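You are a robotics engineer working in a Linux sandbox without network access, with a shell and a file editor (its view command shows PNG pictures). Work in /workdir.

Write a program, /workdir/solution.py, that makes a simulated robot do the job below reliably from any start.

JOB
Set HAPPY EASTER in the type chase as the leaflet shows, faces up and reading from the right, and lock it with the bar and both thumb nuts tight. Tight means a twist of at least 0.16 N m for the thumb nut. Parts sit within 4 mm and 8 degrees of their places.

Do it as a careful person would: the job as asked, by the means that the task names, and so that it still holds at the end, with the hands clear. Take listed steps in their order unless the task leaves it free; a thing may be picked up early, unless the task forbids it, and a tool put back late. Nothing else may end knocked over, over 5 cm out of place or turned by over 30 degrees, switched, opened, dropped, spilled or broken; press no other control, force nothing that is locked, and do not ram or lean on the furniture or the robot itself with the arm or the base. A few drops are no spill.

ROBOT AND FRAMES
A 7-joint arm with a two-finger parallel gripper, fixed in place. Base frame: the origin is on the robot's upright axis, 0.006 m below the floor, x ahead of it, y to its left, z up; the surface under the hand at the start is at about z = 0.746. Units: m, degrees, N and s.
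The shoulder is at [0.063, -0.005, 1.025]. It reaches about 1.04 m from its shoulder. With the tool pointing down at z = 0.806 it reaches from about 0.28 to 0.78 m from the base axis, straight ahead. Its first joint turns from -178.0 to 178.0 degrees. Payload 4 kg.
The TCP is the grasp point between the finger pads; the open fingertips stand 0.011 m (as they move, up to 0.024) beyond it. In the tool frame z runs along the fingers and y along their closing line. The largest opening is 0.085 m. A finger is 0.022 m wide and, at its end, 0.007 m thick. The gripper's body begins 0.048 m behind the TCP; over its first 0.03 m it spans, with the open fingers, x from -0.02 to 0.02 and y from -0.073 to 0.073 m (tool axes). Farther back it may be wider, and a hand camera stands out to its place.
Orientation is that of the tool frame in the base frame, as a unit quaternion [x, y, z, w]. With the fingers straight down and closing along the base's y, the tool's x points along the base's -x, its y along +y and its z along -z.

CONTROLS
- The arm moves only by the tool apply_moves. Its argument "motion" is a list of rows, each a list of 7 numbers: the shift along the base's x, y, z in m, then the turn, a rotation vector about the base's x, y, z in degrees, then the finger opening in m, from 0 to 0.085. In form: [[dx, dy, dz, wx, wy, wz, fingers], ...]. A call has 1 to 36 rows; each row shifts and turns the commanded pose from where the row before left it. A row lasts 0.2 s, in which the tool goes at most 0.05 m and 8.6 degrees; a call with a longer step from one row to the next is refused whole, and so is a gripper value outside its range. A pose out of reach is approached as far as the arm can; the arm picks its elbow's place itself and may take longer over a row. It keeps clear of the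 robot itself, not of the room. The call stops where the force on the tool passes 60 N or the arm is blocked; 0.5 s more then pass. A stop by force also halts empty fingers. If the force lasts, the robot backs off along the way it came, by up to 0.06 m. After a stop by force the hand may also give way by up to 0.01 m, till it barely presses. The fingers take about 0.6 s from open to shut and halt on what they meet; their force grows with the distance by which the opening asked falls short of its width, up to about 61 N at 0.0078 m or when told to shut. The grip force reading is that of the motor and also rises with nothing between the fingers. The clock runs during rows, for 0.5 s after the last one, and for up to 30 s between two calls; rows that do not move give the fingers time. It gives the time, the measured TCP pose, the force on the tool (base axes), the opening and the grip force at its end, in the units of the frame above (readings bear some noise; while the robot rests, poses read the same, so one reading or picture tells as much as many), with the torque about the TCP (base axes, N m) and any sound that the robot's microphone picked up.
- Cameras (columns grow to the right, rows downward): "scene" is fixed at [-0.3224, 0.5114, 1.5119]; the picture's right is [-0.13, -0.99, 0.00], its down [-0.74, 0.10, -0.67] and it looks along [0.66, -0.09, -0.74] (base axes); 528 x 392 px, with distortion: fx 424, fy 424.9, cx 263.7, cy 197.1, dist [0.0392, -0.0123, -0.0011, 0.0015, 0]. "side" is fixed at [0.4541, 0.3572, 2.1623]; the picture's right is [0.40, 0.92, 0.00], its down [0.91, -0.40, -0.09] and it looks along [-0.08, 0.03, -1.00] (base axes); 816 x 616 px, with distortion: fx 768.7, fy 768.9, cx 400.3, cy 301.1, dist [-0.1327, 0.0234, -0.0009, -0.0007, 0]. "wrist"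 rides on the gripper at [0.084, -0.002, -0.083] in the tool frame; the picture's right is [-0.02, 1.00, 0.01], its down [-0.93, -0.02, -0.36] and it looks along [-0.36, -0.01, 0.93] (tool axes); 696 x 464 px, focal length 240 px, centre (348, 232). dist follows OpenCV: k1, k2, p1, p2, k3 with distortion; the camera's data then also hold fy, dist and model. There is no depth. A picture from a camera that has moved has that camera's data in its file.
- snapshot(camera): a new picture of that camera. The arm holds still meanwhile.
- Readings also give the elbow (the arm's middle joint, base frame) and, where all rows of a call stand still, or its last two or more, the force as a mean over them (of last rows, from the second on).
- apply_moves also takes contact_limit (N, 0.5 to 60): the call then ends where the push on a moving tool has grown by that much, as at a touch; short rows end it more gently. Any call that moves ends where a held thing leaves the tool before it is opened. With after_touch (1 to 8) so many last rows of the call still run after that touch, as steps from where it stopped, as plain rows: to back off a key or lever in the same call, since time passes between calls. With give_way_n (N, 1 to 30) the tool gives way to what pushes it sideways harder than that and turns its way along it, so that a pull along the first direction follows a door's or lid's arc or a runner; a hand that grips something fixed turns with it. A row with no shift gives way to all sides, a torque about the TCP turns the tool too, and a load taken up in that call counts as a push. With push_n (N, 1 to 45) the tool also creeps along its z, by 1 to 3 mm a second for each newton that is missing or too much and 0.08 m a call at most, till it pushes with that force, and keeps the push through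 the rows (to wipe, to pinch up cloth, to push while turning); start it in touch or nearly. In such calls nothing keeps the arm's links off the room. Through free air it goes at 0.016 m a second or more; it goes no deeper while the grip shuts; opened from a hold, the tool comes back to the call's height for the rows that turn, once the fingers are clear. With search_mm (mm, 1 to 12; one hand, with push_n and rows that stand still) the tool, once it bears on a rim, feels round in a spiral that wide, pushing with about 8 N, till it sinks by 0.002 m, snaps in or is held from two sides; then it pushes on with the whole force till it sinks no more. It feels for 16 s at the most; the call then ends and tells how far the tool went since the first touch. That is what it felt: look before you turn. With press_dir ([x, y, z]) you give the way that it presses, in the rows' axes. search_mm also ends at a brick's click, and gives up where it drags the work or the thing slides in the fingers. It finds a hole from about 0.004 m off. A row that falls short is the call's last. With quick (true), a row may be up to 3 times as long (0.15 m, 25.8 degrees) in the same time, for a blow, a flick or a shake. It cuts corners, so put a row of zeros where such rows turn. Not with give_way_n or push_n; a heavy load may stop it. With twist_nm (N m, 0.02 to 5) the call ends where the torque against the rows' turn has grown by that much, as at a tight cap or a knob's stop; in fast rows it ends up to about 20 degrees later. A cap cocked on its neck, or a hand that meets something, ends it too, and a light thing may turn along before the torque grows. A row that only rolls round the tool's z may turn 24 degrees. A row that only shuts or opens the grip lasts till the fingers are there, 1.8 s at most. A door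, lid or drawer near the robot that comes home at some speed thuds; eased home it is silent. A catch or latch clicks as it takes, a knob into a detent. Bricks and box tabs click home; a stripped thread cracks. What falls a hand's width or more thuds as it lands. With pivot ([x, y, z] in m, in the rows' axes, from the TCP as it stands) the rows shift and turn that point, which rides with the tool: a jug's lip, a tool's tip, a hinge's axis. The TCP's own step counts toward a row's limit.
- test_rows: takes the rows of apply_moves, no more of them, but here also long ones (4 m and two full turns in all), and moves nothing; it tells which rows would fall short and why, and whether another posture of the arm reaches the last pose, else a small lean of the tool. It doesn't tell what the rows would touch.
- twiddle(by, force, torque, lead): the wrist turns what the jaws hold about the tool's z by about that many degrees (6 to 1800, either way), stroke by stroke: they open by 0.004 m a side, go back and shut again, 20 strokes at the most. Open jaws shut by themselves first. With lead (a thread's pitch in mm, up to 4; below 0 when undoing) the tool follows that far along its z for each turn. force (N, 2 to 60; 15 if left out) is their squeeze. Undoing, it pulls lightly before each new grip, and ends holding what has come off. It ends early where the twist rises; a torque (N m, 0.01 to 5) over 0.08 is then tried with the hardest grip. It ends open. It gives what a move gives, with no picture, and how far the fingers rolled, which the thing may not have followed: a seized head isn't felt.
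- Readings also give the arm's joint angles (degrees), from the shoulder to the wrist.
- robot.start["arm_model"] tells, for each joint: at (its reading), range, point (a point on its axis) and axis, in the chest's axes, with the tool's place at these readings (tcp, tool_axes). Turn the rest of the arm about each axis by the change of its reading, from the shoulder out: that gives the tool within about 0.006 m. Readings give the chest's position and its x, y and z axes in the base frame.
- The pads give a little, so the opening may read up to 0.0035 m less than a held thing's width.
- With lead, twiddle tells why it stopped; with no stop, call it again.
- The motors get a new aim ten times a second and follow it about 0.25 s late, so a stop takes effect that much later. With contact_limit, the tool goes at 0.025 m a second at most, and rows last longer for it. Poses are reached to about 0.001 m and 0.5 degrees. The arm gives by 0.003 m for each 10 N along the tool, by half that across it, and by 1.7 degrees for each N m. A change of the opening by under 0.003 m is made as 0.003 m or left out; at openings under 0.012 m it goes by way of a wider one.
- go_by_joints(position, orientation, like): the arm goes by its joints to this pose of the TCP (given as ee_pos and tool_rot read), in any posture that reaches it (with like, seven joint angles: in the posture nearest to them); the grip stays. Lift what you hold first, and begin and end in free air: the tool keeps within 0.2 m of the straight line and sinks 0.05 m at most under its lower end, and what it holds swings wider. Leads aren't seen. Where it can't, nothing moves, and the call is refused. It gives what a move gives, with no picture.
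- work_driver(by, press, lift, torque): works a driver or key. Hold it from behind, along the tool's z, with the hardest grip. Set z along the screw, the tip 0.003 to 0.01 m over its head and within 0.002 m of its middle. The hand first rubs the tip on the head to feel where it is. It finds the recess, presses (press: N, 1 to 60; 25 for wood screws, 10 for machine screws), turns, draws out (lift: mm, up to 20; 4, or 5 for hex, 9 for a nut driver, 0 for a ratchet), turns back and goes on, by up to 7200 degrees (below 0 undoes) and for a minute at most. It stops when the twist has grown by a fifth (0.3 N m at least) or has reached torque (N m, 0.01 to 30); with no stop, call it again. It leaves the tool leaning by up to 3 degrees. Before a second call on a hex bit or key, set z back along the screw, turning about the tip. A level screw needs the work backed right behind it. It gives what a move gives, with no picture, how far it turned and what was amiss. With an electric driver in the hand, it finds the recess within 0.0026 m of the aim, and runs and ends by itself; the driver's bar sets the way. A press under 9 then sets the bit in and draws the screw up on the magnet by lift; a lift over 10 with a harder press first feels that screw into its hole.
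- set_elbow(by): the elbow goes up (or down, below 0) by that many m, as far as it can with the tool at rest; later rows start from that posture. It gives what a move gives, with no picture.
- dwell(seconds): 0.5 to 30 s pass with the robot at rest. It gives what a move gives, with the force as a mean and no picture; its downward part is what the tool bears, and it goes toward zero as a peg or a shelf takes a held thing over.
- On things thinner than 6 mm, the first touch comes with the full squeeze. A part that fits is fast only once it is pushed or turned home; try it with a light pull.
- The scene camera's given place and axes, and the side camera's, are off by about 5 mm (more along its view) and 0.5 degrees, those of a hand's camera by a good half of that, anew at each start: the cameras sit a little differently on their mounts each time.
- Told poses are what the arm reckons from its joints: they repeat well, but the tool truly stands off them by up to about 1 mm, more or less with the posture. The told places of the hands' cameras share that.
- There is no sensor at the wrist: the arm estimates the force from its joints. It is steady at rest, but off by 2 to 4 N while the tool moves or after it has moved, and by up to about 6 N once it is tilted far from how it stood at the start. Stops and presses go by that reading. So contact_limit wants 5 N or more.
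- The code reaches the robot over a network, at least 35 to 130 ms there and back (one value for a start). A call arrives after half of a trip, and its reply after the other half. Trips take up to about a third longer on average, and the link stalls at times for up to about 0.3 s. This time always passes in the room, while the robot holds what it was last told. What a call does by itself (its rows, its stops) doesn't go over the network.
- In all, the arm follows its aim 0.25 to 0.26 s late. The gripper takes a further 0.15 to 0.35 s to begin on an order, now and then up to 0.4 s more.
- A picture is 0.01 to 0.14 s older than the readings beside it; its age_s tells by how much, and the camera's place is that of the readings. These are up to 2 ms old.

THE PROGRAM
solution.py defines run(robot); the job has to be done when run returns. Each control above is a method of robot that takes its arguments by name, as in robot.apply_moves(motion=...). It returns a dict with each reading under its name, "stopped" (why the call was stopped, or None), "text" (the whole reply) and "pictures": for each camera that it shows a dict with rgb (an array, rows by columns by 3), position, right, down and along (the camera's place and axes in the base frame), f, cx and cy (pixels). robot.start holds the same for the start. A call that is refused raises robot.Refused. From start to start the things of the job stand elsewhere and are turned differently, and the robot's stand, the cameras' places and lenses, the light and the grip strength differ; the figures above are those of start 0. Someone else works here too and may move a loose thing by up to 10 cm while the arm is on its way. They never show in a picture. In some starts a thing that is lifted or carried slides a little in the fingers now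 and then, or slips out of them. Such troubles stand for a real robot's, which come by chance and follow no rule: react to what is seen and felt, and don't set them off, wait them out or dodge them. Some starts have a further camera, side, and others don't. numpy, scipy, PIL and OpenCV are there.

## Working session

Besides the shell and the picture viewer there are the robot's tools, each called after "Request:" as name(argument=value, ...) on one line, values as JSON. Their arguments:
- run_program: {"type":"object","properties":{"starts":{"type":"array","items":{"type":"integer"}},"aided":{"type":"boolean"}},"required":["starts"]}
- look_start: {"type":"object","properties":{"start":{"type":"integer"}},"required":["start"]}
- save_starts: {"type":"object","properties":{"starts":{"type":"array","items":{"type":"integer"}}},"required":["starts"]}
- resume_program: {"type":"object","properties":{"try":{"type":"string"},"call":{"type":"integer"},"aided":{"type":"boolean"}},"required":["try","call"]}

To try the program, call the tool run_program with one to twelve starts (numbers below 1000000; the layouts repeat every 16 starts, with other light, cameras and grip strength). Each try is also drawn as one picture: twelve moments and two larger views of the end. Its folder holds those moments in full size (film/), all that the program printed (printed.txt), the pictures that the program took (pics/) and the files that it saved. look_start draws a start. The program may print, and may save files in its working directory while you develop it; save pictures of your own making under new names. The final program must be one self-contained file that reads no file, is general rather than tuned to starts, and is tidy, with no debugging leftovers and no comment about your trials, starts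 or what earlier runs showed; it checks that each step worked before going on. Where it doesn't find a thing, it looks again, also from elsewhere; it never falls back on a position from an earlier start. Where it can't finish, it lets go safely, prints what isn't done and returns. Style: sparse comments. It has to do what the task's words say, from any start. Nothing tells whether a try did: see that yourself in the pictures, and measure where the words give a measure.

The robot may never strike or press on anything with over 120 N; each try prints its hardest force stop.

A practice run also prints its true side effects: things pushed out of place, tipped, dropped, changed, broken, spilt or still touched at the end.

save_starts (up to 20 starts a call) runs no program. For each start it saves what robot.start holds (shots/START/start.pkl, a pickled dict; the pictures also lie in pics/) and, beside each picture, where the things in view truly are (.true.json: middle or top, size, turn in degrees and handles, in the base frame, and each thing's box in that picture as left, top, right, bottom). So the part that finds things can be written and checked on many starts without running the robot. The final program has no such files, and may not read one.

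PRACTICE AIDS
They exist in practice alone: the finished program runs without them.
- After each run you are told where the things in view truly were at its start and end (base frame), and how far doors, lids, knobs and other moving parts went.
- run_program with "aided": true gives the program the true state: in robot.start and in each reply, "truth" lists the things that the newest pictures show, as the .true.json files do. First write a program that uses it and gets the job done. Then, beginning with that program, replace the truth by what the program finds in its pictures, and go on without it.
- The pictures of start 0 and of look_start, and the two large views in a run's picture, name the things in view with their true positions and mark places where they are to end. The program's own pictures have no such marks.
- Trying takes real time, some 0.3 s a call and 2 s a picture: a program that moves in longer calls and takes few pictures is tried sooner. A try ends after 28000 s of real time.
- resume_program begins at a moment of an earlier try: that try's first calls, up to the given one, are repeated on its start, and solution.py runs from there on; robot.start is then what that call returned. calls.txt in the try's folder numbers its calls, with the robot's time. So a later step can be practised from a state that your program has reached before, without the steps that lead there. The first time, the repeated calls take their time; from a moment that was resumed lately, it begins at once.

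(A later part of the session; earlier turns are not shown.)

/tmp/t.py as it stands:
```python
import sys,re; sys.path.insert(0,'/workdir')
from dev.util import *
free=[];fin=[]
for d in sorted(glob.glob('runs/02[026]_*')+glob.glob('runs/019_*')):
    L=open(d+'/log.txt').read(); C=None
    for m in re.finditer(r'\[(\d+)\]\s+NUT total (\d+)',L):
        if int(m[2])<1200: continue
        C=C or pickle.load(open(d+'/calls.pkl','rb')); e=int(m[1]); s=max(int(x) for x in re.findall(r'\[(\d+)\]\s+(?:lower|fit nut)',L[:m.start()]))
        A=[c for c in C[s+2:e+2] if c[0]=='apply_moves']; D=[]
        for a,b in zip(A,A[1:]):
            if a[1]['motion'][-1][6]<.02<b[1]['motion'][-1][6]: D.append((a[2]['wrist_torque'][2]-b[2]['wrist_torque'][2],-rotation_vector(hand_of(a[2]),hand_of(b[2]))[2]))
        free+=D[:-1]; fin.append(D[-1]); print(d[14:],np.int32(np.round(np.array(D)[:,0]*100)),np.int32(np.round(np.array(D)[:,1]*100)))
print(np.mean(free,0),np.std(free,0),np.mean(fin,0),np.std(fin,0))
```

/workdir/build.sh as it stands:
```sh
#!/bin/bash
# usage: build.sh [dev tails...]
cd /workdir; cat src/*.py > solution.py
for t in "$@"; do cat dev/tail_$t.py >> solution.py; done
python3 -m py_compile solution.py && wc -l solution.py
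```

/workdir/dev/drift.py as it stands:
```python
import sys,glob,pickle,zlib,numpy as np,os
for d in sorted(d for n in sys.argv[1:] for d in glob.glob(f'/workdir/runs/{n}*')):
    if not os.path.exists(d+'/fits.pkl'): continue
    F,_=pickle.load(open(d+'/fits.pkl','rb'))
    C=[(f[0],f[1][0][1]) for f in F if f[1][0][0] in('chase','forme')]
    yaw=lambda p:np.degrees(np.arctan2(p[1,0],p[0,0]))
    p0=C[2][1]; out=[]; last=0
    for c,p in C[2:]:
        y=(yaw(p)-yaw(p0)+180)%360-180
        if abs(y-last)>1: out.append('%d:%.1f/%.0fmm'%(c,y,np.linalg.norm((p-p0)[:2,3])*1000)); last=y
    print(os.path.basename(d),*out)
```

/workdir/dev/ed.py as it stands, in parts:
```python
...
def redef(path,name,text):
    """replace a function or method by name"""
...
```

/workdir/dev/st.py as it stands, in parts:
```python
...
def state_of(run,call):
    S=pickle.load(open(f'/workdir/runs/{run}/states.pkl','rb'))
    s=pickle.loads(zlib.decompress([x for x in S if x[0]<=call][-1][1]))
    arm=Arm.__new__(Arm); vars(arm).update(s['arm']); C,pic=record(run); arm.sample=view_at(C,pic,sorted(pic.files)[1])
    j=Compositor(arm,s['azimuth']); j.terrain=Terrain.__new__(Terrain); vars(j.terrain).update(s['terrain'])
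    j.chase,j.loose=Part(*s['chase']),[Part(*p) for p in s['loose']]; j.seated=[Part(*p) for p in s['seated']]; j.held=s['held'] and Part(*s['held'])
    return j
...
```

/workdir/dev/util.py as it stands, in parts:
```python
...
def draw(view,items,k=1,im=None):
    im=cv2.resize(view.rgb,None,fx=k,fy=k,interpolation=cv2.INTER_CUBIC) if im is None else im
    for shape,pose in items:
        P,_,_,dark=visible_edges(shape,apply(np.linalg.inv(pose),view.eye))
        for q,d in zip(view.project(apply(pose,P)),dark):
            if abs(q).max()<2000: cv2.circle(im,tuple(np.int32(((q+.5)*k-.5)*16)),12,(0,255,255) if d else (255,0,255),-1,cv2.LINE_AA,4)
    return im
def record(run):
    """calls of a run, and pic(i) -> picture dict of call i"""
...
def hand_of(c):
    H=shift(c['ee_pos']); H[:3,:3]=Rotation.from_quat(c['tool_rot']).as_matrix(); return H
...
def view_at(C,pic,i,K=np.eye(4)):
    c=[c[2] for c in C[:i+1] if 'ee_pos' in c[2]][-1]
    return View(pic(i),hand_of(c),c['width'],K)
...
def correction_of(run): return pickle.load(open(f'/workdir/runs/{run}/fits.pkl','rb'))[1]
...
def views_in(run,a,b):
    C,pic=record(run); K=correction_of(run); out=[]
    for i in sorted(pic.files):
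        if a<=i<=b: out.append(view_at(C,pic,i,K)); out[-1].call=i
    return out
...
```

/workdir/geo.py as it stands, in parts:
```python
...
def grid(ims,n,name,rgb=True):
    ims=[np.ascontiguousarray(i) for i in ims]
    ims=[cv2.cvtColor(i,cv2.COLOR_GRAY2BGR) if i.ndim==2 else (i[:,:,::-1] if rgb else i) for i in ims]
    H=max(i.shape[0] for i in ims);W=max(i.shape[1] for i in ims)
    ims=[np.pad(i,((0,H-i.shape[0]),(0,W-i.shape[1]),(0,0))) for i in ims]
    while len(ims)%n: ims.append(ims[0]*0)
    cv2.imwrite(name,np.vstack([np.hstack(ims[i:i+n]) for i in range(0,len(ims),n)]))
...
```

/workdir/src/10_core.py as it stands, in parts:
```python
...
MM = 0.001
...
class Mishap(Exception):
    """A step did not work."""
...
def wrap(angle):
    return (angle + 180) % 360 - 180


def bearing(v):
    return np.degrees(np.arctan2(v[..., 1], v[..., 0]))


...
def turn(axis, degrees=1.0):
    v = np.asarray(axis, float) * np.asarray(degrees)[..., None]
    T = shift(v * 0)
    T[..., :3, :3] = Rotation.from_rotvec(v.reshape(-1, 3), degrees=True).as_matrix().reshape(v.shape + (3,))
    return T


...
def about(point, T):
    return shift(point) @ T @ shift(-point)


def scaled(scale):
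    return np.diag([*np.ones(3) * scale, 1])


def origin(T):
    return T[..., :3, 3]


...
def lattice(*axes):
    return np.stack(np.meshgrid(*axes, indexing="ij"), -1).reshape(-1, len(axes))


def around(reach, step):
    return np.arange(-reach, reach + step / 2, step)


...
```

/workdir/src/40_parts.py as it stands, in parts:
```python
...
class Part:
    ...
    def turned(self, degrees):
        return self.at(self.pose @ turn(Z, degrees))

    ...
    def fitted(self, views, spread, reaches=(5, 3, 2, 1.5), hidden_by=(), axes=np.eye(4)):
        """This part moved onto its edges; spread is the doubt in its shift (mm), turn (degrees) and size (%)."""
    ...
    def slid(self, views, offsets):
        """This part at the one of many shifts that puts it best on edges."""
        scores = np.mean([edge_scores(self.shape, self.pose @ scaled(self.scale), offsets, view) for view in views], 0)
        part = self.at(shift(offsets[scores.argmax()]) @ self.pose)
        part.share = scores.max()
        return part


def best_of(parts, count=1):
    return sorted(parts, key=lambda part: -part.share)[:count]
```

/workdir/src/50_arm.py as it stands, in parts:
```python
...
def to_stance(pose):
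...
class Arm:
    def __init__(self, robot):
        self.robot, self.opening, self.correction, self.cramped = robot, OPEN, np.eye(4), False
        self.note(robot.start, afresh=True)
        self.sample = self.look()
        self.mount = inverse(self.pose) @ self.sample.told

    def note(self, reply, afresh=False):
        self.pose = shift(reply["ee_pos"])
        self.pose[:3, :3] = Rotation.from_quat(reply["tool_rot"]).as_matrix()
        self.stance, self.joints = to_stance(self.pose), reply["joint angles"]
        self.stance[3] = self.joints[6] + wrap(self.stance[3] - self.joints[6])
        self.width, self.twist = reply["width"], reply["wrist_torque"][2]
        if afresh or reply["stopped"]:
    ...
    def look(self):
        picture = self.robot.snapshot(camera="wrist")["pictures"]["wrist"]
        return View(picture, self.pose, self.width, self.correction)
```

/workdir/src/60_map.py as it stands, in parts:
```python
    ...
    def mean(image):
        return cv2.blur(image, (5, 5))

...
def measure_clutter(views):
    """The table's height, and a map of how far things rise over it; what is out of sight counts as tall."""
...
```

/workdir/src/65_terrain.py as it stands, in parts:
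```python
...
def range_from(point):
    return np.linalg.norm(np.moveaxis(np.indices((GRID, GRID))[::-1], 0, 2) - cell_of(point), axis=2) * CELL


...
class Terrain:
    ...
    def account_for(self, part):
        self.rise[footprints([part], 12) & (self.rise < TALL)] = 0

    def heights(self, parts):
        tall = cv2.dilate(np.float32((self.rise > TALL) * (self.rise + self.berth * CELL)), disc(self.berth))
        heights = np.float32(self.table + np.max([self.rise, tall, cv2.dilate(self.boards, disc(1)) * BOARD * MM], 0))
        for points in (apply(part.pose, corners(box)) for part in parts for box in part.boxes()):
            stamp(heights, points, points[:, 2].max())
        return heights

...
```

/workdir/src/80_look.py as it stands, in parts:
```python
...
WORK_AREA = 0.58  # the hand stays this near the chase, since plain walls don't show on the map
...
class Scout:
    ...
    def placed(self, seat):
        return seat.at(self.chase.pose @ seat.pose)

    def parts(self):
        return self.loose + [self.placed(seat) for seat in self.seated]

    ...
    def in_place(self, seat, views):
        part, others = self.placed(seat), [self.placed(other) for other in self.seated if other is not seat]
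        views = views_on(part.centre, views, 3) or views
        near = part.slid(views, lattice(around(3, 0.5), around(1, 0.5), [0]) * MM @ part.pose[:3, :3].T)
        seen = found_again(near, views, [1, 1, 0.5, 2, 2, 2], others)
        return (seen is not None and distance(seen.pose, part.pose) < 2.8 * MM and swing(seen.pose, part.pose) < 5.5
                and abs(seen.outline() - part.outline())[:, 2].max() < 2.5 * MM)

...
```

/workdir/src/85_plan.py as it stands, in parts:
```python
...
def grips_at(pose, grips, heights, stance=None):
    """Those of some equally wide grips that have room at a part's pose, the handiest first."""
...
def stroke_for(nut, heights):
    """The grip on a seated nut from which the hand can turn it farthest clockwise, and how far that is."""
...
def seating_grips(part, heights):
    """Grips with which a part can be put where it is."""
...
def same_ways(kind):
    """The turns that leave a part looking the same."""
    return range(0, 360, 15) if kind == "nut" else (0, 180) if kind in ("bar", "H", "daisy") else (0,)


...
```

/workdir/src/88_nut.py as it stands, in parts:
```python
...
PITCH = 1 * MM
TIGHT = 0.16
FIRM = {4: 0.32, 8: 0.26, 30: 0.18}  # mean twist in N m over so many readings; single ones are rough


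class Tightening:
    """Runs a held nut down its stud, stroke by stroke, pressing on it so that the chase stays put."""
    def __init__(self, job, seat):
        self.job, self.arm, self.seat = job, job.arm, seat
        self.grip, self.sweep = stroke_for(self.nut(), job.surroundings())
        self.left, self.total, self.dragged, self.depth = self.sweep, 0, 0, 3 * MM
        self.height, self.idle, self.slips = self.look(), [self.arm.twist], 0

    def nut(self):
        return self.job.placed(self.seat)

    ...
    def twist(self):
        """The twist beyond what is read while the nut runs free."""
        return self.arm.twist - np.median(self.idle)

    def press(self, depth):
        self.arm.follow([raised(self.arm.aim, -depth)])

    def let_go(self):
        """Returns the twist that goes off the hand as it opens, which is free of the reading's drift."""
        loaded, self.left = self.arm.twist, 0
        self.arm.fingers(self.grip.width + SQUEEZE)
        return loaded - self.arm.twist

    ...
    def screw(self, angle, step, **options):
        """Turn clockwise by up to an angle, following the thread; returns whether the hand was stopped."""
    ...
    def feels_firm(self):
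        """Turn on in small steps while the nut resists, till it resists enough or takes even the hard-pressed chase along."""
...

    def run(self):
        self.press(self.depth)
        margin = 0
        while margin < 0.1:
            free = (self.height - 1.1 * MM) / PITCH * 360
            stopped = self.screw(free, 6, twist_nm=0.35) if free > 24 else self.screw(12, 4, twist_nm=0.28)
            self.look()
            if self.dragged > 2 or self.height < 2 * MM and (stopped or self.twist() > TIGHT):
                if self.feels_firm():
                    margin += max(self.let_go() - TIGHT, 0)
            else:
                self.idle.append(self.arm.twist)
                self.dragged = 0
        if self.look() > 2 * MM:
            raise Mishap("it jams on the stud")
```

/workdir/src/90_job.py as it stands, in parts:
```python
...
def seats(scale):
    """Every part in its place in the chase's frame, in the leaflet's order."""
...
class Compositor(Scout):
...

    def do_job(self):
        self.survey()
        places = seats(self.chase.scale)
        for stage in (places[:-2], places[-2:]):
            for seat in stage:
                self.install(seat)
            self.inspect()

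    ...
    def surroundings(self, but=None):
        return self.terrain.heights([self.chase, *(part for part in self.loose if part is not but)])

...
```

View /workdir/v/a.jpg

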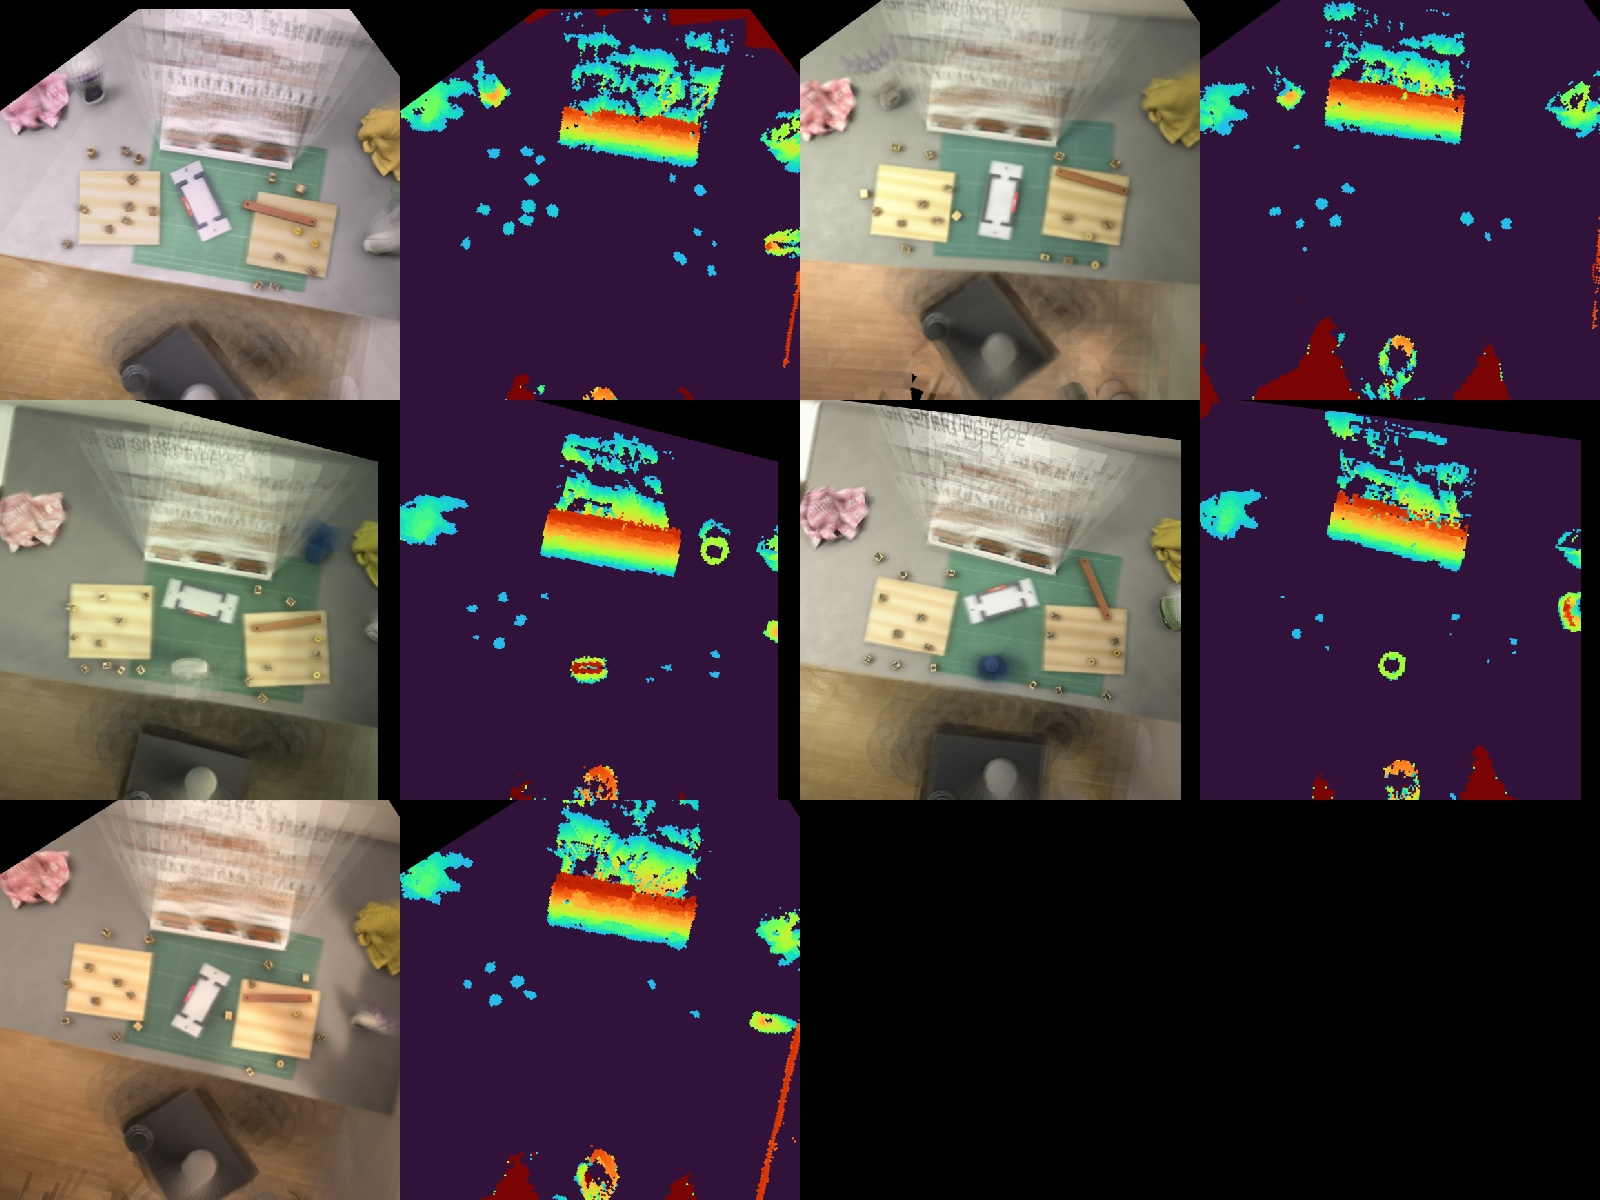

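```bash
cd /workdir; cat > /tmp/a.py <<'EOF'
from dev.st import *
run='035_start70000'; C,pic=record(run); V=[view_at(C,pic,i) for i in sorted(pic.files)[2:34]]
table,rise=measure_clutter(V)
j=state_of('034_start70000',174); j.terrain.rise=np.maximum(rise,0.28*(range_from(j.chase.centre)>WORK_AREA))
for p in [j.chase,*j.loose]: j.terrain.account_for(p)
for berth in (6,2):
  j.terrain.berth=berth; H=j.surroundings(); out=[]
  for seat in seats(j.chase.scale):
    try:
        g=seating_grips(j.placed(seat),H); n=[sum(len(grips_at(p.turned(w).pose,g,j.terrain.heights([j.chase,*(o for o in j.parts() if o is not p)]))) for w in same_ways(p.kind)[:2]) for p in j.loose if p.kind==seat.kind]
        out.append((seat.kind,len(g) if seat.kind!='nut' else stroke_for(j.placed(seat),H)[1],n))
    except NoRoom: out.append((seat.kind,None))
  print(berth,out)
EOF
python3 - < /tmp/a.py; awk '/install bar/{f=1} /install daisy/{f=0} f' runs/034_start70006/log.txt | cut -c1-150; for d in runs/0{22,27,29,32}_*; do echo $(basename $d) $(awk '/put_in bar/{f=1} /install daisy/{f=0} f' $d/log.txt | grep "lower\|touch\|!!\|False" | sed 's/.*-> None//; s/.*touch.*/T/; s/.*False.*/F/' ); done
```

```text
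6 [('bar', 269, []), ('daisy', 12, [0, 0, 0]), ('H', 12, [8]), ('A', 12, [10]), ('P', 12, [6, 8]), ('P', 12, [6, 8]), ('Y', 8, [8]), ('daisy', 8, [0, 0, 0]), ('E', 12, [0, 12]), ('A', 12, [10]), ('S', 12, [11]), ('T', 12, [12]), ('E', 12, [0, 12]), ('R', 12, [8]), ('egg', 10, [0]), ('nut', 312, [2, 2]), ('nut', 144, [2, 2])]
2 [('bar', 270, []), ('daisy', 12, [0, 0, 0]), ('H', 12, [8]), ('A', 12, [10]), ('P', 12, [6, 8]), ('P', 12, [6, 8]), ('Y', 8, [8]), ('daisy', 8, [0, 0, 0]), ('E', 12, [0, 12]), ('A', 12, [10]), ('S', 12, [12]), ('T', 12, [12]), ('E', 12, [0, 12]), ('R', 12, [8]), ('egg', 10, [0]), ('nut', 312, [2, 2]), ('nut', 144, [2, 2])]
[152] install bar(0.0 0.0 0.0 yaw 0.0 tilt 0.0) s0.00 t=311
[152]   recover  -> None [ 84  71  10  25  -9  65 -90]
[152] take bar(604.1 260.0 755.6 yaw 127.3 tilt 0.6) s0.96 grip(c9 w25 r14 lean0) t=311
[154]     fit bar ok s0.96 [ 0.   0.1  0.1  0.3  0.  -0.1]
[158]     held bar s0.95 [-0.3 -0.   0.1 -0.  -0.6 -0. ] w24.4
[158] put_in bar(0.0 0.0 0.0 yaw 0.0 tilt 0.0) s0.00 t=328
[160]     fit chase ok s0.62 [-0.3 -0.2 -0.  -0.   0.   0. ]
[160]     held bar s0.91 [-0.4  0.1  0.   0.  -0.9  0. ] w24.4
[161]    apply_moves ['contact_limit'] row 11: touch [0.1, -2.0, 2.6] 
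[162]    apply_moves ['push_n', 'search_mm', 'press_dir'] row 3: it sank and bears again, or is held from two sides [0.3, 0.7, -0.5] 
[163]   lower [ 53 473 780  -9   1   0] 0.004084 -> None [ 0.89 -0.51 -0.3 ]
[166]     fit chase ok s0.71 [-0.2 -0.4 -0.1  0.  -0.  -0.2]
[166]     fit bar ok s0.96 [ 0.3  0.4 -0.3 -0.6  1.1 -0.1]
[166]   in_place bar(0.0 0.0 0.0 yaw 0.0 tilt 0.0) s0.00 -> False 
[166] find_chase_again  t=344
[176]     fit chase ok s0.66 [ 0.5 -0.1  0.5  0.  -0.  -0. ]
[176]     fit bar ok s0.86 [-0.1 -0.8 -1.1 -1.  -1.6 -0.1]
[176]   in_place bar(0.0 0.0 0.0 yaw 0.0 tilt 0.0) s0.00 -> False 
[176] !! put_in bar(0.0 0.0 0.0 yaw 0.0 tilt 0.0) s0.00 it does not sit in its place
[176]   recover  -> None [ 31  28 -19  98  11  55  -1]
[176] search_chase  t=355
[176] find_chase_again  t=355
[186]     fit chase ok s0.66 [ 0.2  0.1  0.1 -0.   0.   0. ]
[186]   take_stock [342 380 766] 0.1 -> None ({'A': 2}, ['N', 'B'])
[186] take bar(341.9 379.7 752.1 yaw 43.3 tilt 2.3) s0.86 grip(c10 w25 r14 lean0) t=365
[188]     fit bar ok s0.92 [ 0.5  0.2 -0.1 -0.4  0.6  0. ]
[192]     held bar s0.92 [-0.2 -0.1 -0.  -0.   0.2 -0. ] w24.4
[192] put_in bar(0.0 0.0 0.0 yaw 0.0 tilt 0.0) s0.00 t=382
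[194]     fit chase ok s0.68 [-0.6 -0.3 -0.1 -0.   0.   0. ]
[194]     held bar s0.91 [-0.1  0.3 -0.   0.   0.2  0.1] w24.4
[195]    apply_moves ['contact_limit'] row 13: touch [0.6, 0.3, 0.1] 
[196]    apply_moves ['push_n', 'search_mm', 'press_dir'] row 3: it sank and bears again, or is held from two sides [-0.9, 0.1, -1.1] 
[197]   lower [ 53 473 782  -9   0   0] 0.004084 -> None [-0.33 -0.7  -0.08]
[200]     fit chase ok s0.72 [-0.3 -0.1 -0.   0.  -0.  -0. ]
[200]     fit bar ok s0.94 [-0.2  0.2 -0.5 -0.6  1.4 -0.3]
[200]   in_place bar(0.0 0.0 0.0 yaw 0.0 tilt 0.0) s0.00 -> False 
[200] find_chase_again  t=397
[209]    set_elbow ['by'] None [-1.5, 1.4, -0.8] 
[211]     fit chase ok s0.68 [ 0.3  0.   0.1  0.  -0.  -0. ]
[211]     fit bar ok s0.92 [ 0.  -0.5 -1.1 -0.6 -1.2 -0.2]
[211]   in_place bar(0.0 0.0 0.0 yaw 0.0 tilt 0.0) s0.00 -> True 
[211]   advance bar(0.0 0.0 0.0 yaw 0.0 tilt 0.0) s0.00 bar(341.9 379.7 752.1 yaw 43.3 tilt 2.3) s0.86 -> None True
022_start123 T [ 0.3 -0.55 -0.23]
022_start124 T [1.59 3.04 0.27] F
022_start125 T [0.92 0.07 0.15] F
022_start126 [-0.24 0.07 -0.62]
022_start127 T [-1.09 -1.12 1.71]
022_start128 T [0.4 0.84 0.44]
027_start129 [-0.07 0.09 -0.21]
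027_start130 [-0.37 0.01 0.29]
027_start131 [ 0.28 -0.11 -0.49]
027_start132 T [-5.01 -8.86 -1.04] F
027_start133 [-0.43 0.02 -0.67]
027_start134 T [ 0.42 0.19 -0.1 ]
027_start138 T [-0.98 -1.43 -0.11] F
029_start135 [-0.43 0.52 -0.16]
029_start136 [-0.08 -0.1 -0.16]
029_start137 [-0.14 0.03 0.67] F
029_start139 [ 0.42 -0.24 0.42]
029_start140 T [-1.54 -1.33 -0.84] F
029_start141 [ 0.03 0.52 -0.06]
029_start142 [ 0.41 0.23 -0.49]
029_start143 [-0.04 0.16 -0.41]
029_start144 T [-0.55 -0.66 -0.8 ]
029_start150 T [ 1.36 -0.39 -0.59]
032_start5008 T [-0.99 -1.17 -0.45]
032_start5009 T [-4.02 -1.85 -2.46] F
032_start5010 T [ 0.3 -0.75 3.83]
032_start5011 [ 0.27 -0.02 0.1 ]
032_start5012 [0.43 0.37 0.46] F
032_start5013 T T [-2.89 -1.11 -3.11] F
032_start5014 [-0.14 0.05 -0.36]
032_start5017 T [-2.14 -0.59 -1.04] F
032_start5018 [-0. 0.01 -0.28]
032_start5022 [0.56 0.23 0.38]
032_start5023 T [-0.15 -0.53 -0.08]
032_start5024 T [-0.29 0.86 0.92]
```

```bash
cd /workdir && for d in runs/0{27,29,32,34}_*; do n=$(grep NUT $d/log.txt | grep -o " D[-0-9.]*" | tr -d '\n'); [ -n "$n" ] && echo $(basename $d) $n; done; python3 - <<'EOF'
from dev.ed import *
sub('80','[:, 2].max() < 2.5 * MM)','[:, 2].max() < 2.3 * MM + part.size[0] / 90)')
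sub('88','TIGHT = 0.16\n','TIGHT = 0.16\nLIGHT, HARD = 3 * MM, 8 * MM  # the arm presses on the nut by aiming so much too low\n',
 'self.sweep, 0, 0, 3 * MM','self.sweep, 0, 0, LIGHT',
 '''    def let_go(self):''','''    def steady_chase(self):
        """Press harder for the last turns, once the chase has been seen to turn along."""
        self.job.chase_slides |= self.dragged > 1.3
        if self.job.chase_slides and self.depth < HARD and self.height < 2 * MM:
            self.press(HARD - self.depth)
            self.depth, self.dragged = HARD, 0

    def let_go(self):''',
 '''            self.look()
            if any(sum(twists[-count:]) > count * least * share for count, least in FIRM.items()):
                return True
            if self.dragged > 3:
                if self.depth > 7 * MM:
                    return True
                self.press(3 * MM)
                self.depth, self.dragged = self.depth + 3 * MM, 0
''','''            self.look()
            if any(sum(twists[-count:]) > count * least * share for count, least in FIRM.items()):
                return True
            self.steady_chase()
            if self.dragged > 3:
                return True
''')
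redef('88','run','''
    def run(self):
        self.press(self.depth)
        margin = 0
        while margin < 0.1:
            free = (self.height - 1.1 * MM) / PITCH * 360
            stopped = self.screw(free, 6, twist_nm=0.35) if free > 24 else self.screw(12, 4, twist_nm=0.28)
            self.look()
            resists = self.dragged > 2 or self.height < 2 * MM and (stopped or self.twist() > TIGHT)
            if not resists:
                self.idle.append(self.arm.twist)
                self.dragged = 0
            self.steady_chase()
            if resists and self.feels_firm():
                turns_chase = self.dragged > 3 and (self.depth == HARD or self.height > 2 * MM)
                margin += max(self.let_go() - (0 if turns_chase else TIGHT), 0)
        if self.look() > 2 * MM:
            raise Mishap("it jams on the stud")
''')
sub('90','''    def do_job(self):''','''    chase_slides = False

    def do_job(self):''')
EOF
grep -n "install nut" runs/032_start5012/log.txt; echo '032_start5012 361 2' > dev/resume.txt; ./build.sh log job resume
```

```text
027_start138 D6.1 D6.1
029_start139 D1.2 D1.2 D1.4 D1.4 D1.0 D1.0 D1.8 D1.8 D1.6 D1.6 D1.7 D1.7 D1.1 D1.1 D1.3 D1.3 D1.2 D1.2
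032_start5010 D1.3 D1.0 D1.0 D1.1 D1.1
032_start5011 D-1.2
032_start5012 D1.3 D1.3 D1.8 D1.8 D1.9 D1.9
034_start70006 D1.0
264:[345] install nut(93.3 0.0 11.2 yaw 0.0 tilt 0.0) s0.00 t=641
286:[557] install nut(-93.3 0.0 11.2 yaw 0.0 tilt 0.0) s0.00 t=958
2143 solution.py
```

Request:
resume_program(try="032_start5012", call=361)

```text
start 5012: the program ran to its end; ended at 1251 s after 398 calls; force stops 0; side effects: none; picture: runs/036_start5012/film.png
truly, at the start (base frame, m): type chase middle [0.434, 0.377, 0.745], turned -52.0 degrees; daisy ornament block middle [0.08, 0.437, 0.743], turned 59.0 degrees; letter h block middle [0.259, 0.554, 0.751], turned 166.0 degrees; letter a block middle [0.483, 0.193, 0.751], turned -125.0 degrees; letter p block middle [0.247, 0.719, 0.743], turned 9.0 degrees; letter p block middle [0.224, 0.459, 0.751], turned -168.0 degrees; letter y block middle [0.339, 0.474, 0.743], turned 46.0 degrees; daisy ornament block middle [0.601, -0.006, 0.751], turned -19.0 degrees; letter e block middle [0.097, 0.542, 0.751], turned -178.0 degrees; letter a block middle [0.403, 0.072, 0.743], turned 140.0 degrees; letter s block middle [0.283, 0.417, 0.743], turned 122.0 degrees; letter t block middle [0.353, 0.13, 0.743], turned 113.0 degrees; letter e block middle [0.156, 0.657, 0.751], turned -65.0 degrees; letter r block middle [0.692, 0.207, 0.743], turned 34.0 degrees; egg ornament block middle [0.505, 0.137, 0.751], turned -147.0 degrees; lock bar middle [0.632, 0.151, 0.745], turned 135.0 degrees
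truly, at the end (base frame, m): type chase middle [0.42, 0.389, 0.745], turned -68.0 degrees; daisy ornament block middle [0.461, 0.349, 0.748], turned 112.0 degrees; letter h block middle [0.455, 0.364, 0.748], turned -68.0 degrees; letter a block middle [0.448, 0.382, 0.748], turned -68.0 degrees; letter p block middle [0.435, 0.414, 0.748], turned -68.0 degrees; letter p block middle [0.441, 0.398, 0.748], turned -68.0 degrees; letter y block middle [0.428, 0.43, 0.748], turned -68.0 degrees; daisy ornament block middle [0.422, 0.445, 0.748], turned -67.0 degrees; letter e block middle [0.419, 0.332, 0.748], turned -68.0 degrees; letter a block middle [0.412, 0.348, 0.748], turned -68.0 degrees; letter s block middle [0.406, 0.364, 0.748], turned -68.0 degrees; letter t block middle [0.4, 0.38, 0.748], turned -68.0 degrees; letter e block middle [0.393, 0.395, 0.748], turned -68.0 degrees; letter r block middle [0.387, 0.41, 0.748], turned -68.0 degrees; egg ornament block middle [0.38, 0.427, 0.748], turned -67.0 degrees; lock bar middle [0.42, 0.39, 0.743], turned -68.0 degrees
done
```

```bash
cd /workdir && ls -d runs/036*; grep "NUT\|!!" runs/036*/log.txt | sed -E 's/ 312:.*(.{230})$/ ... \1/'
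```

```text
runs/036_start5012
[186]   NUT total 2228 sweep 312 depth 8.0 idle -0.065 ... 2:6(h0.0) 12:-6(h-0.0) 12:-1(h-0.1) 12:-2(h-0.1) 12:-11(h-0.1) 12:-11(h-0.2) 12:-16(h-0.2) 12:-14(h-0.2) 12:-10(h-0.3) 12:-9(h-0.3) 12:-6(h-0.3) 12:-16(h-0.4) L0 12:-4(h-0.3) 12:-25(h-0.3) 6S:-35(h-0.3) 19 -9 -14 44 6 30 44 23 L37
[383]   NUT total 2264 sweep 312 depth 8.0 idle -0.08 ... (h0.0) 12:-8(h-0.0) 12:1(h-0.0) 12:-12(h-0.1) 12:-13(h-0.1) 12:-16(h-0.1) L4 12:-15(h-0.2) 12:-10(h-0.2) 12:-13(h-0.2) 12:-11(h-0.3) 4S:-28(h-0.3) 2 25 10 10 6 D1.1 31 D1.1 16 19 41 15 L19 L-1 6S:10(h-0.3) D1.7 31 D8.6 40 D8.6 L52
```

```bash
cd /workdir && cat > dev/nutend.py <<'EOF'
"""python3 -m dev.nutend RUN a b side : force, twist and chase yaw over some calls"""
from dev.st import *
run,a,b=sys.argv[1],int(sys.argv[2]),int(sys.argv[3]); j=state_of(run,a); C,pic=record(run); K=correction_of(run)
seat=seats(j.chase.scale)[len(j.seated)]; y0=bearing(j.chase.pose[:3,0]); T=Tightening.__new__(Tightening); T.job,T.seat,T.arm,T.dragged=j,seat,j.arm,0
h0=None
for i in range(a,b+1):
    n,kw,r=C[i]
    if n=='snapshot':
        j.arm.look=lambda:view_at(C,pic,i,K); T.look(); print(' chase %.1f'%wrap(y0-bearing(j.chase.pose[:3,0])),end='')
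    else:
        H=hand_of(r); h=bearing(H[:3,0]); h0=h if h0 is None else h0; m=np.array(kw['motion']).sum(0)
        print('\n%d dz%.0f dw%.0f%s hand %.1f z %.1f F'%(i,m[2]/MM,-m[5],'S'*bool(r['stopped']),wrap(h0-h),H[2,3]/MM%100),*np.int32(r['force']),'T %.2f w%.0f g%.0f'%(r['wrist_torque'][2],r['width']/MM,r['gripper_force']),end='')
EOF
python3 -m dev.nutend 036_start5012 164 186;  python3 -m dev.nutend 036_start5012 351 383
```

```text
164 dz-3 dw-0 hand 0.0 z 81.9 F -1 -2 6 T -0.03 w21 g73
165 dz-0 dw12 hand 12.2 z 81.9 F -3 -2 7 T -0.04 w21 g73 chase -1.3
167 dz-0 dw12 hand 24.1 z 81.9 F 0 -3 8 T -0.25 w21 g72 chase -1.3
169 dz-0 dw12S hand 30.9 z 81.9 F 0 0 0 T -0.27 w21 g73
170 dz-3 dw-0 hand 30.7 z 81.8 F 0 -2 5 T -0.35 w21 g72 chase -1.0
172 dz-0 dw2 hand 32.4 z 81.8 F 0 -2 4 T 0.19 w21 g73
173 dz-0 dw2 hand 34.3 z 81.7 F 0 -2 7 T -0.09 w21 g72 chase 0.2
175 dz-5 dw-0 hand 34.6 z 81.7 F -2 -4 11 T 0.03 w21 g72
176 dz-0 dw2 hand 36.3 z 81.6 F -2 -7 14 T -0.14 w21 g72
177 dz-0 dw2 hand 37.9 z 81.5 F -1 -2 15 T 0.44 w21 g72 chase 0.4
179 dz-0 dw2 hand 40.2 z 81.4 F -3 -6 14 T 0.06 w21 g72
180 dz-0 dw2 hand 42.3 z 81.4 F -2 -4 12 T 0.30 w21 g72 chase 0.6
182 dz-0 dw2 hand 44.1 z 81.3 F -2 -4 14 T 0.44 w21 g72
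183 dz-0 dw2 hand 46.0 z 81.3 F -2 -4 16 T 0.23 w21 g72 chase 0.6
185 dz0 dw-0 hand 46.3 z 81.3 F 0 0 -1 T -0.14 w30 g0 chase 0.7 chase 0.0
352 dz-0 dw12S hand 0.0 z 81.4 F 0 -3 2 T -0.44 w21 g59
353 dz-8 dw-0 hand -0.1 z 81.4 F -4 -8 16 T -0.28 w21 g59 chase 0.0
355 dz-0 dw2 hand 1.2 z 81.1 F -1 -6 14 T 0.02 w21 g59
356 dz-0 dw2 hand 3.0 z 81.1 F -1 -5 12 T 0.25 w21 g60 chase 0.0
358 dz-0 dw2 hand 5.1 z 81.0 F -1 -3 13 T 0.10 w21 g58
359 dz-0 dw2 hand 7.0 z 80.9 F 0 -1 12 T 0.10 w21 g59 chase 0.0
361 dz-0 dw2 hand 8.9 z 80.8 F 0 -1 13 T 0.06 w21 g60
362 dz-0 dw2 hand 11.0 z 80.8 F -1 -2 11 T 0.31 w21 g60 chase 0.0
364 dz-0 dw2 hand 13.0 z 80.7 F 0 -1 13 T 0.16 w21 g60
365 dz-0 dw2 hand 15.1 z 80.7 F 0 0 10 T 0.19 w21 g59 chase 0.0
367 dz-0 dw2 hand 16.8 z 80.6 F 0 0 9 T 0.41 w21 g59
368 dz-0 dw2 hand 19.0 z 80.7 F 0 -1 11 T 0.15 w21 g59 chase 0.0
370 dz0 dw-0 hand 19.1 z 80.7 F -1 0 0 T -0.04 w30 g0
371 dz0 dw-0 hand 19.1 z 80.7 F -1 0 0 T -0.03 w30 g0
372 dz7 dw-65 hand -45.1 z 79.8 F 0 0 -2 T 0.00 w30 g0 chase 0.0
374 dz0 dw-0 hand -45.4 z 80.0 F 0 -2 0 T 0.17 w20 g72
375 dz-8 dw-0 hand -45.2 z 80.1 F -1 -7 14 T -0.11 w20 g73
376 dz-0 dw12S hand -38.7 z 80.0 F -1 -4 1 T -0.13 w20 g73
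377 dz-8 dw-0 hand -38.8 z 79.9 F -2 -8 14 T 0.10 w20 g73 chase 0.0
379 dz-0 dw2 hand -37.3 z 79.8 F -1 -4 10 T 0.31 w20 g72
380 dz-0 dw2 hand -35.6 z 79.6 F -3 -1 11 T 0.40 w20 g73 chase 0.0
382 dz0 dw-0 hand -35.3 z 79.6 F 0 -1 0 T -0.12 w29 g0 chase 0.0
```

```bash
cd /workdir && cat > /tmp/a.py <<'EOF'
from dev.st import *
for d in sorted(glob.glob('runs/032*')+glob.glob('runs/036*')):
    C=pickle.load(open(d+'/calls.pkl','rb')); G={}; last=None
    for n,kw,r in C:
        if n!='apply_moves': continue
        m=np.array(kw['motion'])
        if len(m)==1 and m[0,2]<-.0029 and abs(m[0,[0,1,3,4,5]]).max()<1e-5 and r['width']<.025 and 'contact_limit' not in kw:
            s=to_stance(hand_of(r)); R=turn(Z,s[0])[:3,:3]
            G.setdefault((round(s[0]/8),round(s[1]/.06),int(round(-m[0,2]/MM))),[]).append(np.r_[s[1],(np.array(r['force'])-last['force'])@R,(np.array(r['ee_pos'])-last['ee_pos'])@R/MM])
        last=r
    for k,v in G.items():
        if len(v)>2: print(d[-5:],k[2],len(v),np.round(np.mean(v,0),2))
EOF
python3 - < /tmp/a.py;  python3 dev/drift.py 036; grep NUT runs/036*/log.txt | tail -1 | cut -c1-700
```

```text
t5008 3 10 [ 0.54 -1.58 -0.05  4.98 -0.01  0.01 -0.02]
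t5008 3 24 [ 0.72 -1.45 -0.17  3.51  0.    0.01 -0.01]
t5009 3 8 [ 0.41 -1.27 -0.32  6.15  0.02 -0.    0.  ]
t5009 3 8 [ 0.61 -1.95 -0.28  4.49  0.02 -0.   -0.02]
t5010 3 9 [ 0.38 -1.37 -0.32  7.33  0.02  0.01 -0.03]
t5010 3 7 [ 0.38 -1.73 -0.1   7.53  0.02  0.01 -0.03]
t5010 3 13 [ 0.51 -1.85 -0.25  5.58 -0.    0.02 -0.02]
t5011 3 12 [ 0.4  -1.3  -0.39  6.9  -0.01  0.02 -0.04]
t5011 3 9 [ 0.58 -1.73 -0.37  5.02  0.02  0.01 -0.02]
t5012 3 8 [ 0.53 -1.61 -0.03  5.24  0.01  0.02  0.  ]
t5012 3 3 [ 0.57 -1.63 -0.35  5.2   0.    0.    0.  ]
t5012 3 6 [ 0.57 -1.16 -0.28  4.13 -0.05 -0.04 -0.02]
t5013 3 9 [ 0.43 -1.64 -0.13  6.39  0.01  0.03  0.  ]
t5013 3 9 [ 0.6  -1.83 -0.22  4.8   0.01 -0.   -0.01]
t5014 3 9 [ 0.57 -1.5  -0.25  4.98  0.12 -0.06 -0.07]
t5014 3 9 [ 0.37 -1.39 -0.41  7.23  0.02  0.   -0.03]
t5017 3 10 [ 0.6  -1.68  0.04  4.67 -0.01  0.01 -0.02]
t5017 3 10 [ 0.42 -1.63 -0.09  6.68  0.01  0.03  0.  ]
t5018 3 10 [ 0.47 -1.65 -0.17  5.86  0.02  0.03 -0.03]
t5018 3 10 [ 0.29 -0.83 -0.05  8.85  0.01  0.01 -0.04]
t5022 3 11 [ 0.44 -1.4  -0.33  6.05 -0.02 -0.01 -0.04]
t5022 3 11 [ 0.6  -1.76 -0.3   4.39 -0.01 -0.01 -0.02]
t5023 3 6 [ 0.39 -1.53 -0.17  6.98  0.    0.   -0.03]
t5023 3 7 [ 0.55 -1.83 -0.27  5.2   0.02  0.03  0.  ]
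t5024 3 8 [ 0.53 -1.61  0.1   5.29 -0.02  0.02  0.  ]
t5024 3 18 [ 0.72 -1.6   0.05  3.62  0.   -0.   -0.01]
t5012 3 9 [ 0.53 -1.72 -0.4   5.27  0.02  0.01 -0.02]
t5012 3 5 [ 0.56 -1.49 -0.07  5.    0.13 -0.08 -0.02]
t5012 8 4 [ 0.57 -5.04 -0.51 13.6   0.08  0.02 -0.02]
036_start5012 385:-14.3/18mm
[383]   NUT total 2264 sweep 312 depth 8.0 idle -0.08 312:-5(h4.3) L8 312:-10(h3.7) L1 312:-9(h2.8) L-3 312:-1(h2.1) L0 312:-6(h1.3) L0 78:-11(h1.3) 60:-4(h1.1) 12:0(h1.1) 12:-3(h1.0) 12:-1(h1.0) 12:-12(h1.0) 12:-20(h0.9) 12:-9(h0.9) 12:-15(h0.9) 12:-6(h0.8) 12:-9(h0.8) 12:2(h0.8) 12:-8(h0.7) 12:-6(h0.7) 12:-1(h0.7) 12:-13(h0.6) 4:-1(h0.6) L0 12:-13(h0.7) 12:-10(h0.7) 12:-10(h0.6) 12:-2(h0.6) 12:-13(h0.6) 12:-15(h0.5) 12:-5(h0.5) 12:0(h0.5) 12:-5(h0.4) 12:-2(h0.4) 12:-13(h0.4) 12:-2(h0.3) 12:-12(h0.3) 12:-11(h0.3) 12:-6(h0.2) 12:1(h0.2) 12:-11(h0.2) 12:-2(h0.1) 12:-7(h0.1) 12:-13(h0.1) 12:-9(h0.0) 12:-8(h-0.0) 12:1(h-0.0) 12:-12(h-0.1) 12:-13(h-0.1) 12:-16(h-0.1) L4 12:-15(h-0.2) 12:-10(h-0.
```

```bash
cd /workdir; cat > /tmp/a.py <<'EOF'
from dev.st import *
run='036_start5012'; j=state_of(run,351); seat=seats(j.chase.scale)[len(j.seated)]; print(seat.kind,len(j.seated)); ims=[]
chase=j.chase; nut=j.placed(seat)
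for view in views_in(run,200,383):
    if view.call<350 and view.call%5: continue
    offsets = lattice(around(1, 1), around(1, 1), [0]) * MM
    guesses = [Part("forme", pose, chase.scale).slid([view], offsets) for pose in about(origin(nut.pose),turn(Z,-np.arange(40))) @ chase.pose]
    seen = best_of(guess.fitted([view], [1, 1, 0, 0, 0, 0.7], (4, 3, 2, 1.5), [nut]) for guess in [guesses[0], *best_of(guesses, 2)])[0]
    print('%d:%.2f/%.1f'%(view.call,seen.share,wrap(bearing(j.chase.pose[:3,0])-bearing(seen.pose[:3,0]))),end=' ')
    if view.call in (354,363,369,378): ims.append(draw(view,[(seen.shape,seen.pose@scaled(seen.scale))]))
grid(ims,2,'v/a.jpg')
EOF
python3 - < /tmp/a.py
```

```text
nut 16
215:0.68/0.2 220:0.62/0.3 255:0.58/0.5 265:0.57/0.5 275:0.55/0.8 295:0.54/0.8 305:0.41/1.6 315:0.51/1.1 325:0.25/0.2 335:0.25/-0.2 345:0.31/0.5 351:0.27/-0.4 354:0.19/-0.2 357:0.18/8.3 360:0.27/-0.1 363:0.20/0.0 366:0.23/0.0 369:0.25/0.1 373:0.28/0.2 378:0.30/9.2 381:0.26/9.5 383:0.25/10.4 
```

View /workdir/v/a.jpg

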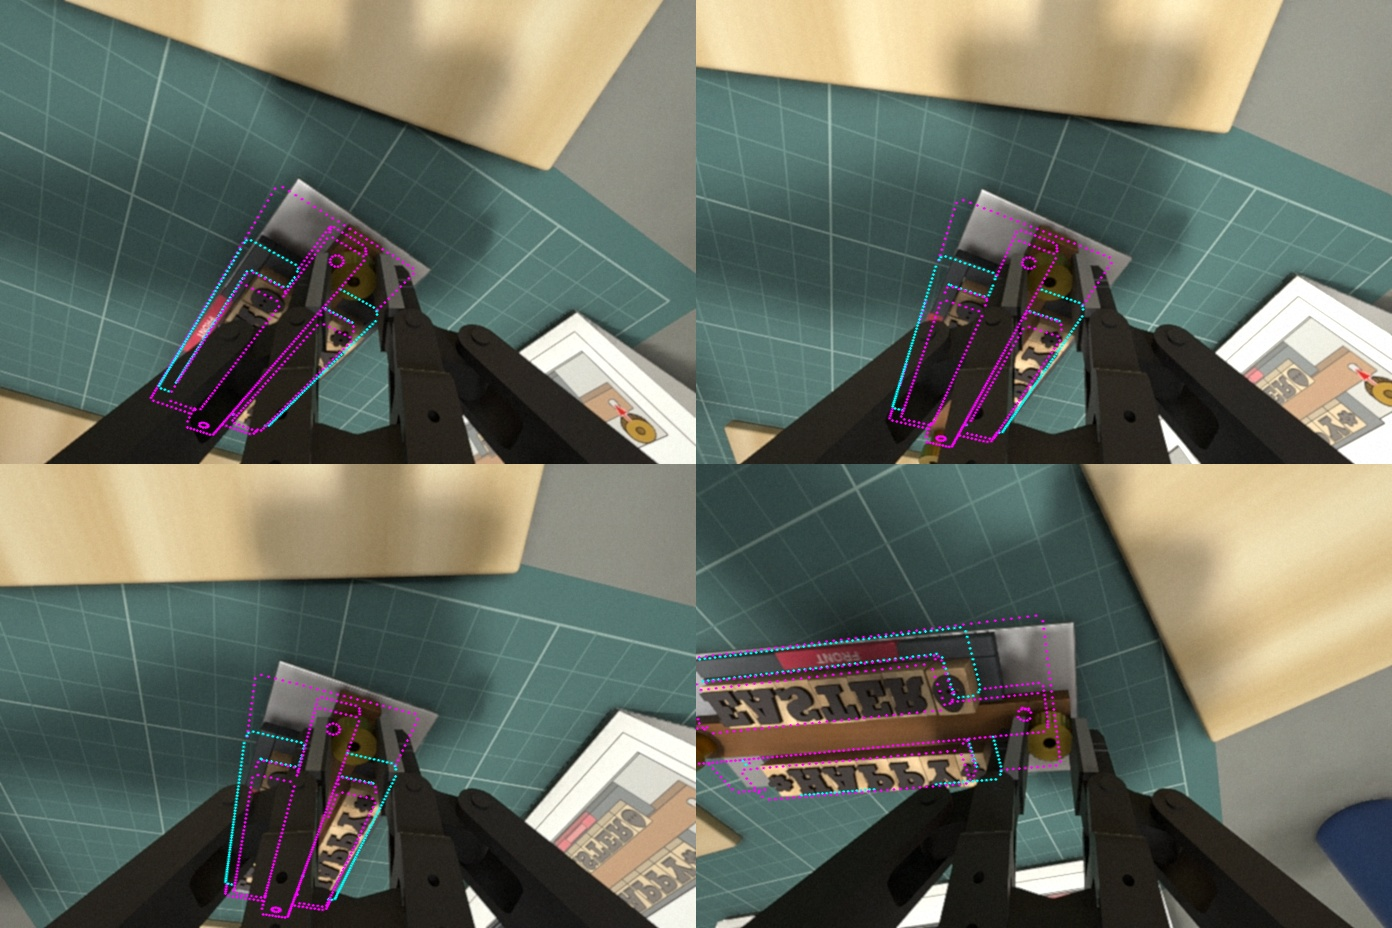

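```bash
cd /workdir && sed -i "s/print(' chase %.1f'%wrap(y0-bearing(j.chase.pose\[:3,0\])),end='')/print(' chase %.1f %.1fmm'%(wrap(y0-bearing(j.chase.pose[:3,0])),distance(T.nut().pose,n0)\/MM),end='')/; s/^h0=None/h0=None; n0=T.nut().pose/" dev/nutend.py; python3 -m dev.nutend 036_start5012 198 383 | grep chase | awk '{ if (NR<14 || NR%4==0 || $1>350) print }' | sed 's/ w[0-9]* g[0-9]*//; s/ z [0-9.]*//'
```

```text
 chase -0.3 1.7mm
201 dz-0 dw96 hand -47.9 F 0 1 0 T -0.05 chase -0.1 1.3mm
205 dz0 dw-39 hand -0.3 F 0 0 0 T 0.02 chase -0.1 0.8mm
210 dz-0 dw96 hand -48.6 F 0 -1 3 T -0.10 chase 0.2 0.2mm
214 dz0 dw-32 hand -0.1 F 0 -1 -1 T -0.06 chase 0.2 0.5mm
219 dz-0 dw96 hand -47.9 F 0 -2 3 T -0.09 chase 0.3 0.6mm
223 dz0 dw-32 hand 0.1 F 0 0 0 T -0.12 chase 0.3 0.8mm
228 dz-0 dw96 hand -48.1 F -1 -3 3 T -0.01 chase 0.4 1.1mm
232 dz0 dw-32 hand 0.1 F 0 0 0 T -0.12 chase 0.4 1.4mm
237 dz-0 dw96 hand -47.8 F 0 -3 3 T -0.06 chase 0.4 1.6mm
242 dz0 dw-32 hand 0.0 F 0 0 0 T -0.05 chase 0.4 1.9mm
246 dz-0 dw78 hand 78.0 F 0 -5 13 T -0.11 chase 0.7 2.5mm
248 dz-0 dw60 hand 138.0 F 0 -6 12 T -0.04 chase 0.5 1.7mm
254 dz-0 dw12 hand 174.3 F -1 -7 11 T -0.01 chase 0.5 1.7mm
262 dz-0 dw12 hand -137.9 F -2 -7 13 T -0.15 chase 0.6 2.0mm
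270 dz-0 dw12 hand -90.0 F -4 -5 11 T -0.08 chase 0.8 2.9mm
278 dz-0 dw4 hand -49.8 F -4 -4 11 T -0.01 chase 0.9 3.5mm
290 dz-0 dw12 hand 37.2 F -1 -7 13 T -0.10 chase 1.0 4.5mm
298 dz-0 dw12 hand 85.2 F 0 -6 13 T -0.05 chase 1.7 4.7mm
306 dz-0 dw12 hand 133.0 F 1 -7 12 T -0.13 chase 2.2 4.9mm
314 dz-0 dw12 hand -179.2 F 0 -8 13 T -0.06 chase 1.2 5.6mm
322 dz-0 dw12 hand -131.0 F -1 -7 14 T -0.07 chase 1.3 5.7mm
330 dz-0 dw12 hand -83.2 F -1 -6 12 T 0.01 chase 1.5 6.7mm
340 dz0 dw-32 hand 1.6 F 0 0 0 T -0.11 chase 1.5 7.2mm
350 dz-0 dw12 hand 49.2 F 1 -1 12 T -0.11 chase 2.1 9.8mm
353 dz-8 dw-0 hand 49.6 F -4 -8 16 T -0.28 chase 2.1 9.7mm
356 dz-0 dw2 hand 52.8 F -1 -5 12 T 0.25 chase 2.9 11.3mm
359 dz-0 dw2 hand 56.8 F 0 -1 12 T 0.10 chase 3.3 12.0mm
362 dz-0 dw2 hand 60.8 F -1 -2 11 T 0.31 chase 3.3 12.0mm
365 dz-0 dw2 hand 64.8 F 0 0 10 T 0.19 chase 3.1 12.1mm
368 dz-0 dw2 hand 68.7 F 0 -1 11 T 0.15 chase 4.8 12.7mm
372 dz7 dw-65 hand 4.6 F 0 0 -2 T 0.00 chase 4.5 11.7mm
377 dz-8 dw-0 hand 10.9 F -2 -8 14 T 0.10 chase 11.4 13.3mm
380 dz-0 dw2 hand 14.2 F -3 -1 11 T 0.40 chase 13.9 14.5mm
382 dz0 dw-0 hand 14.4 F 0 -1 0 T -0.12 chase 14.3 15.4mm
```

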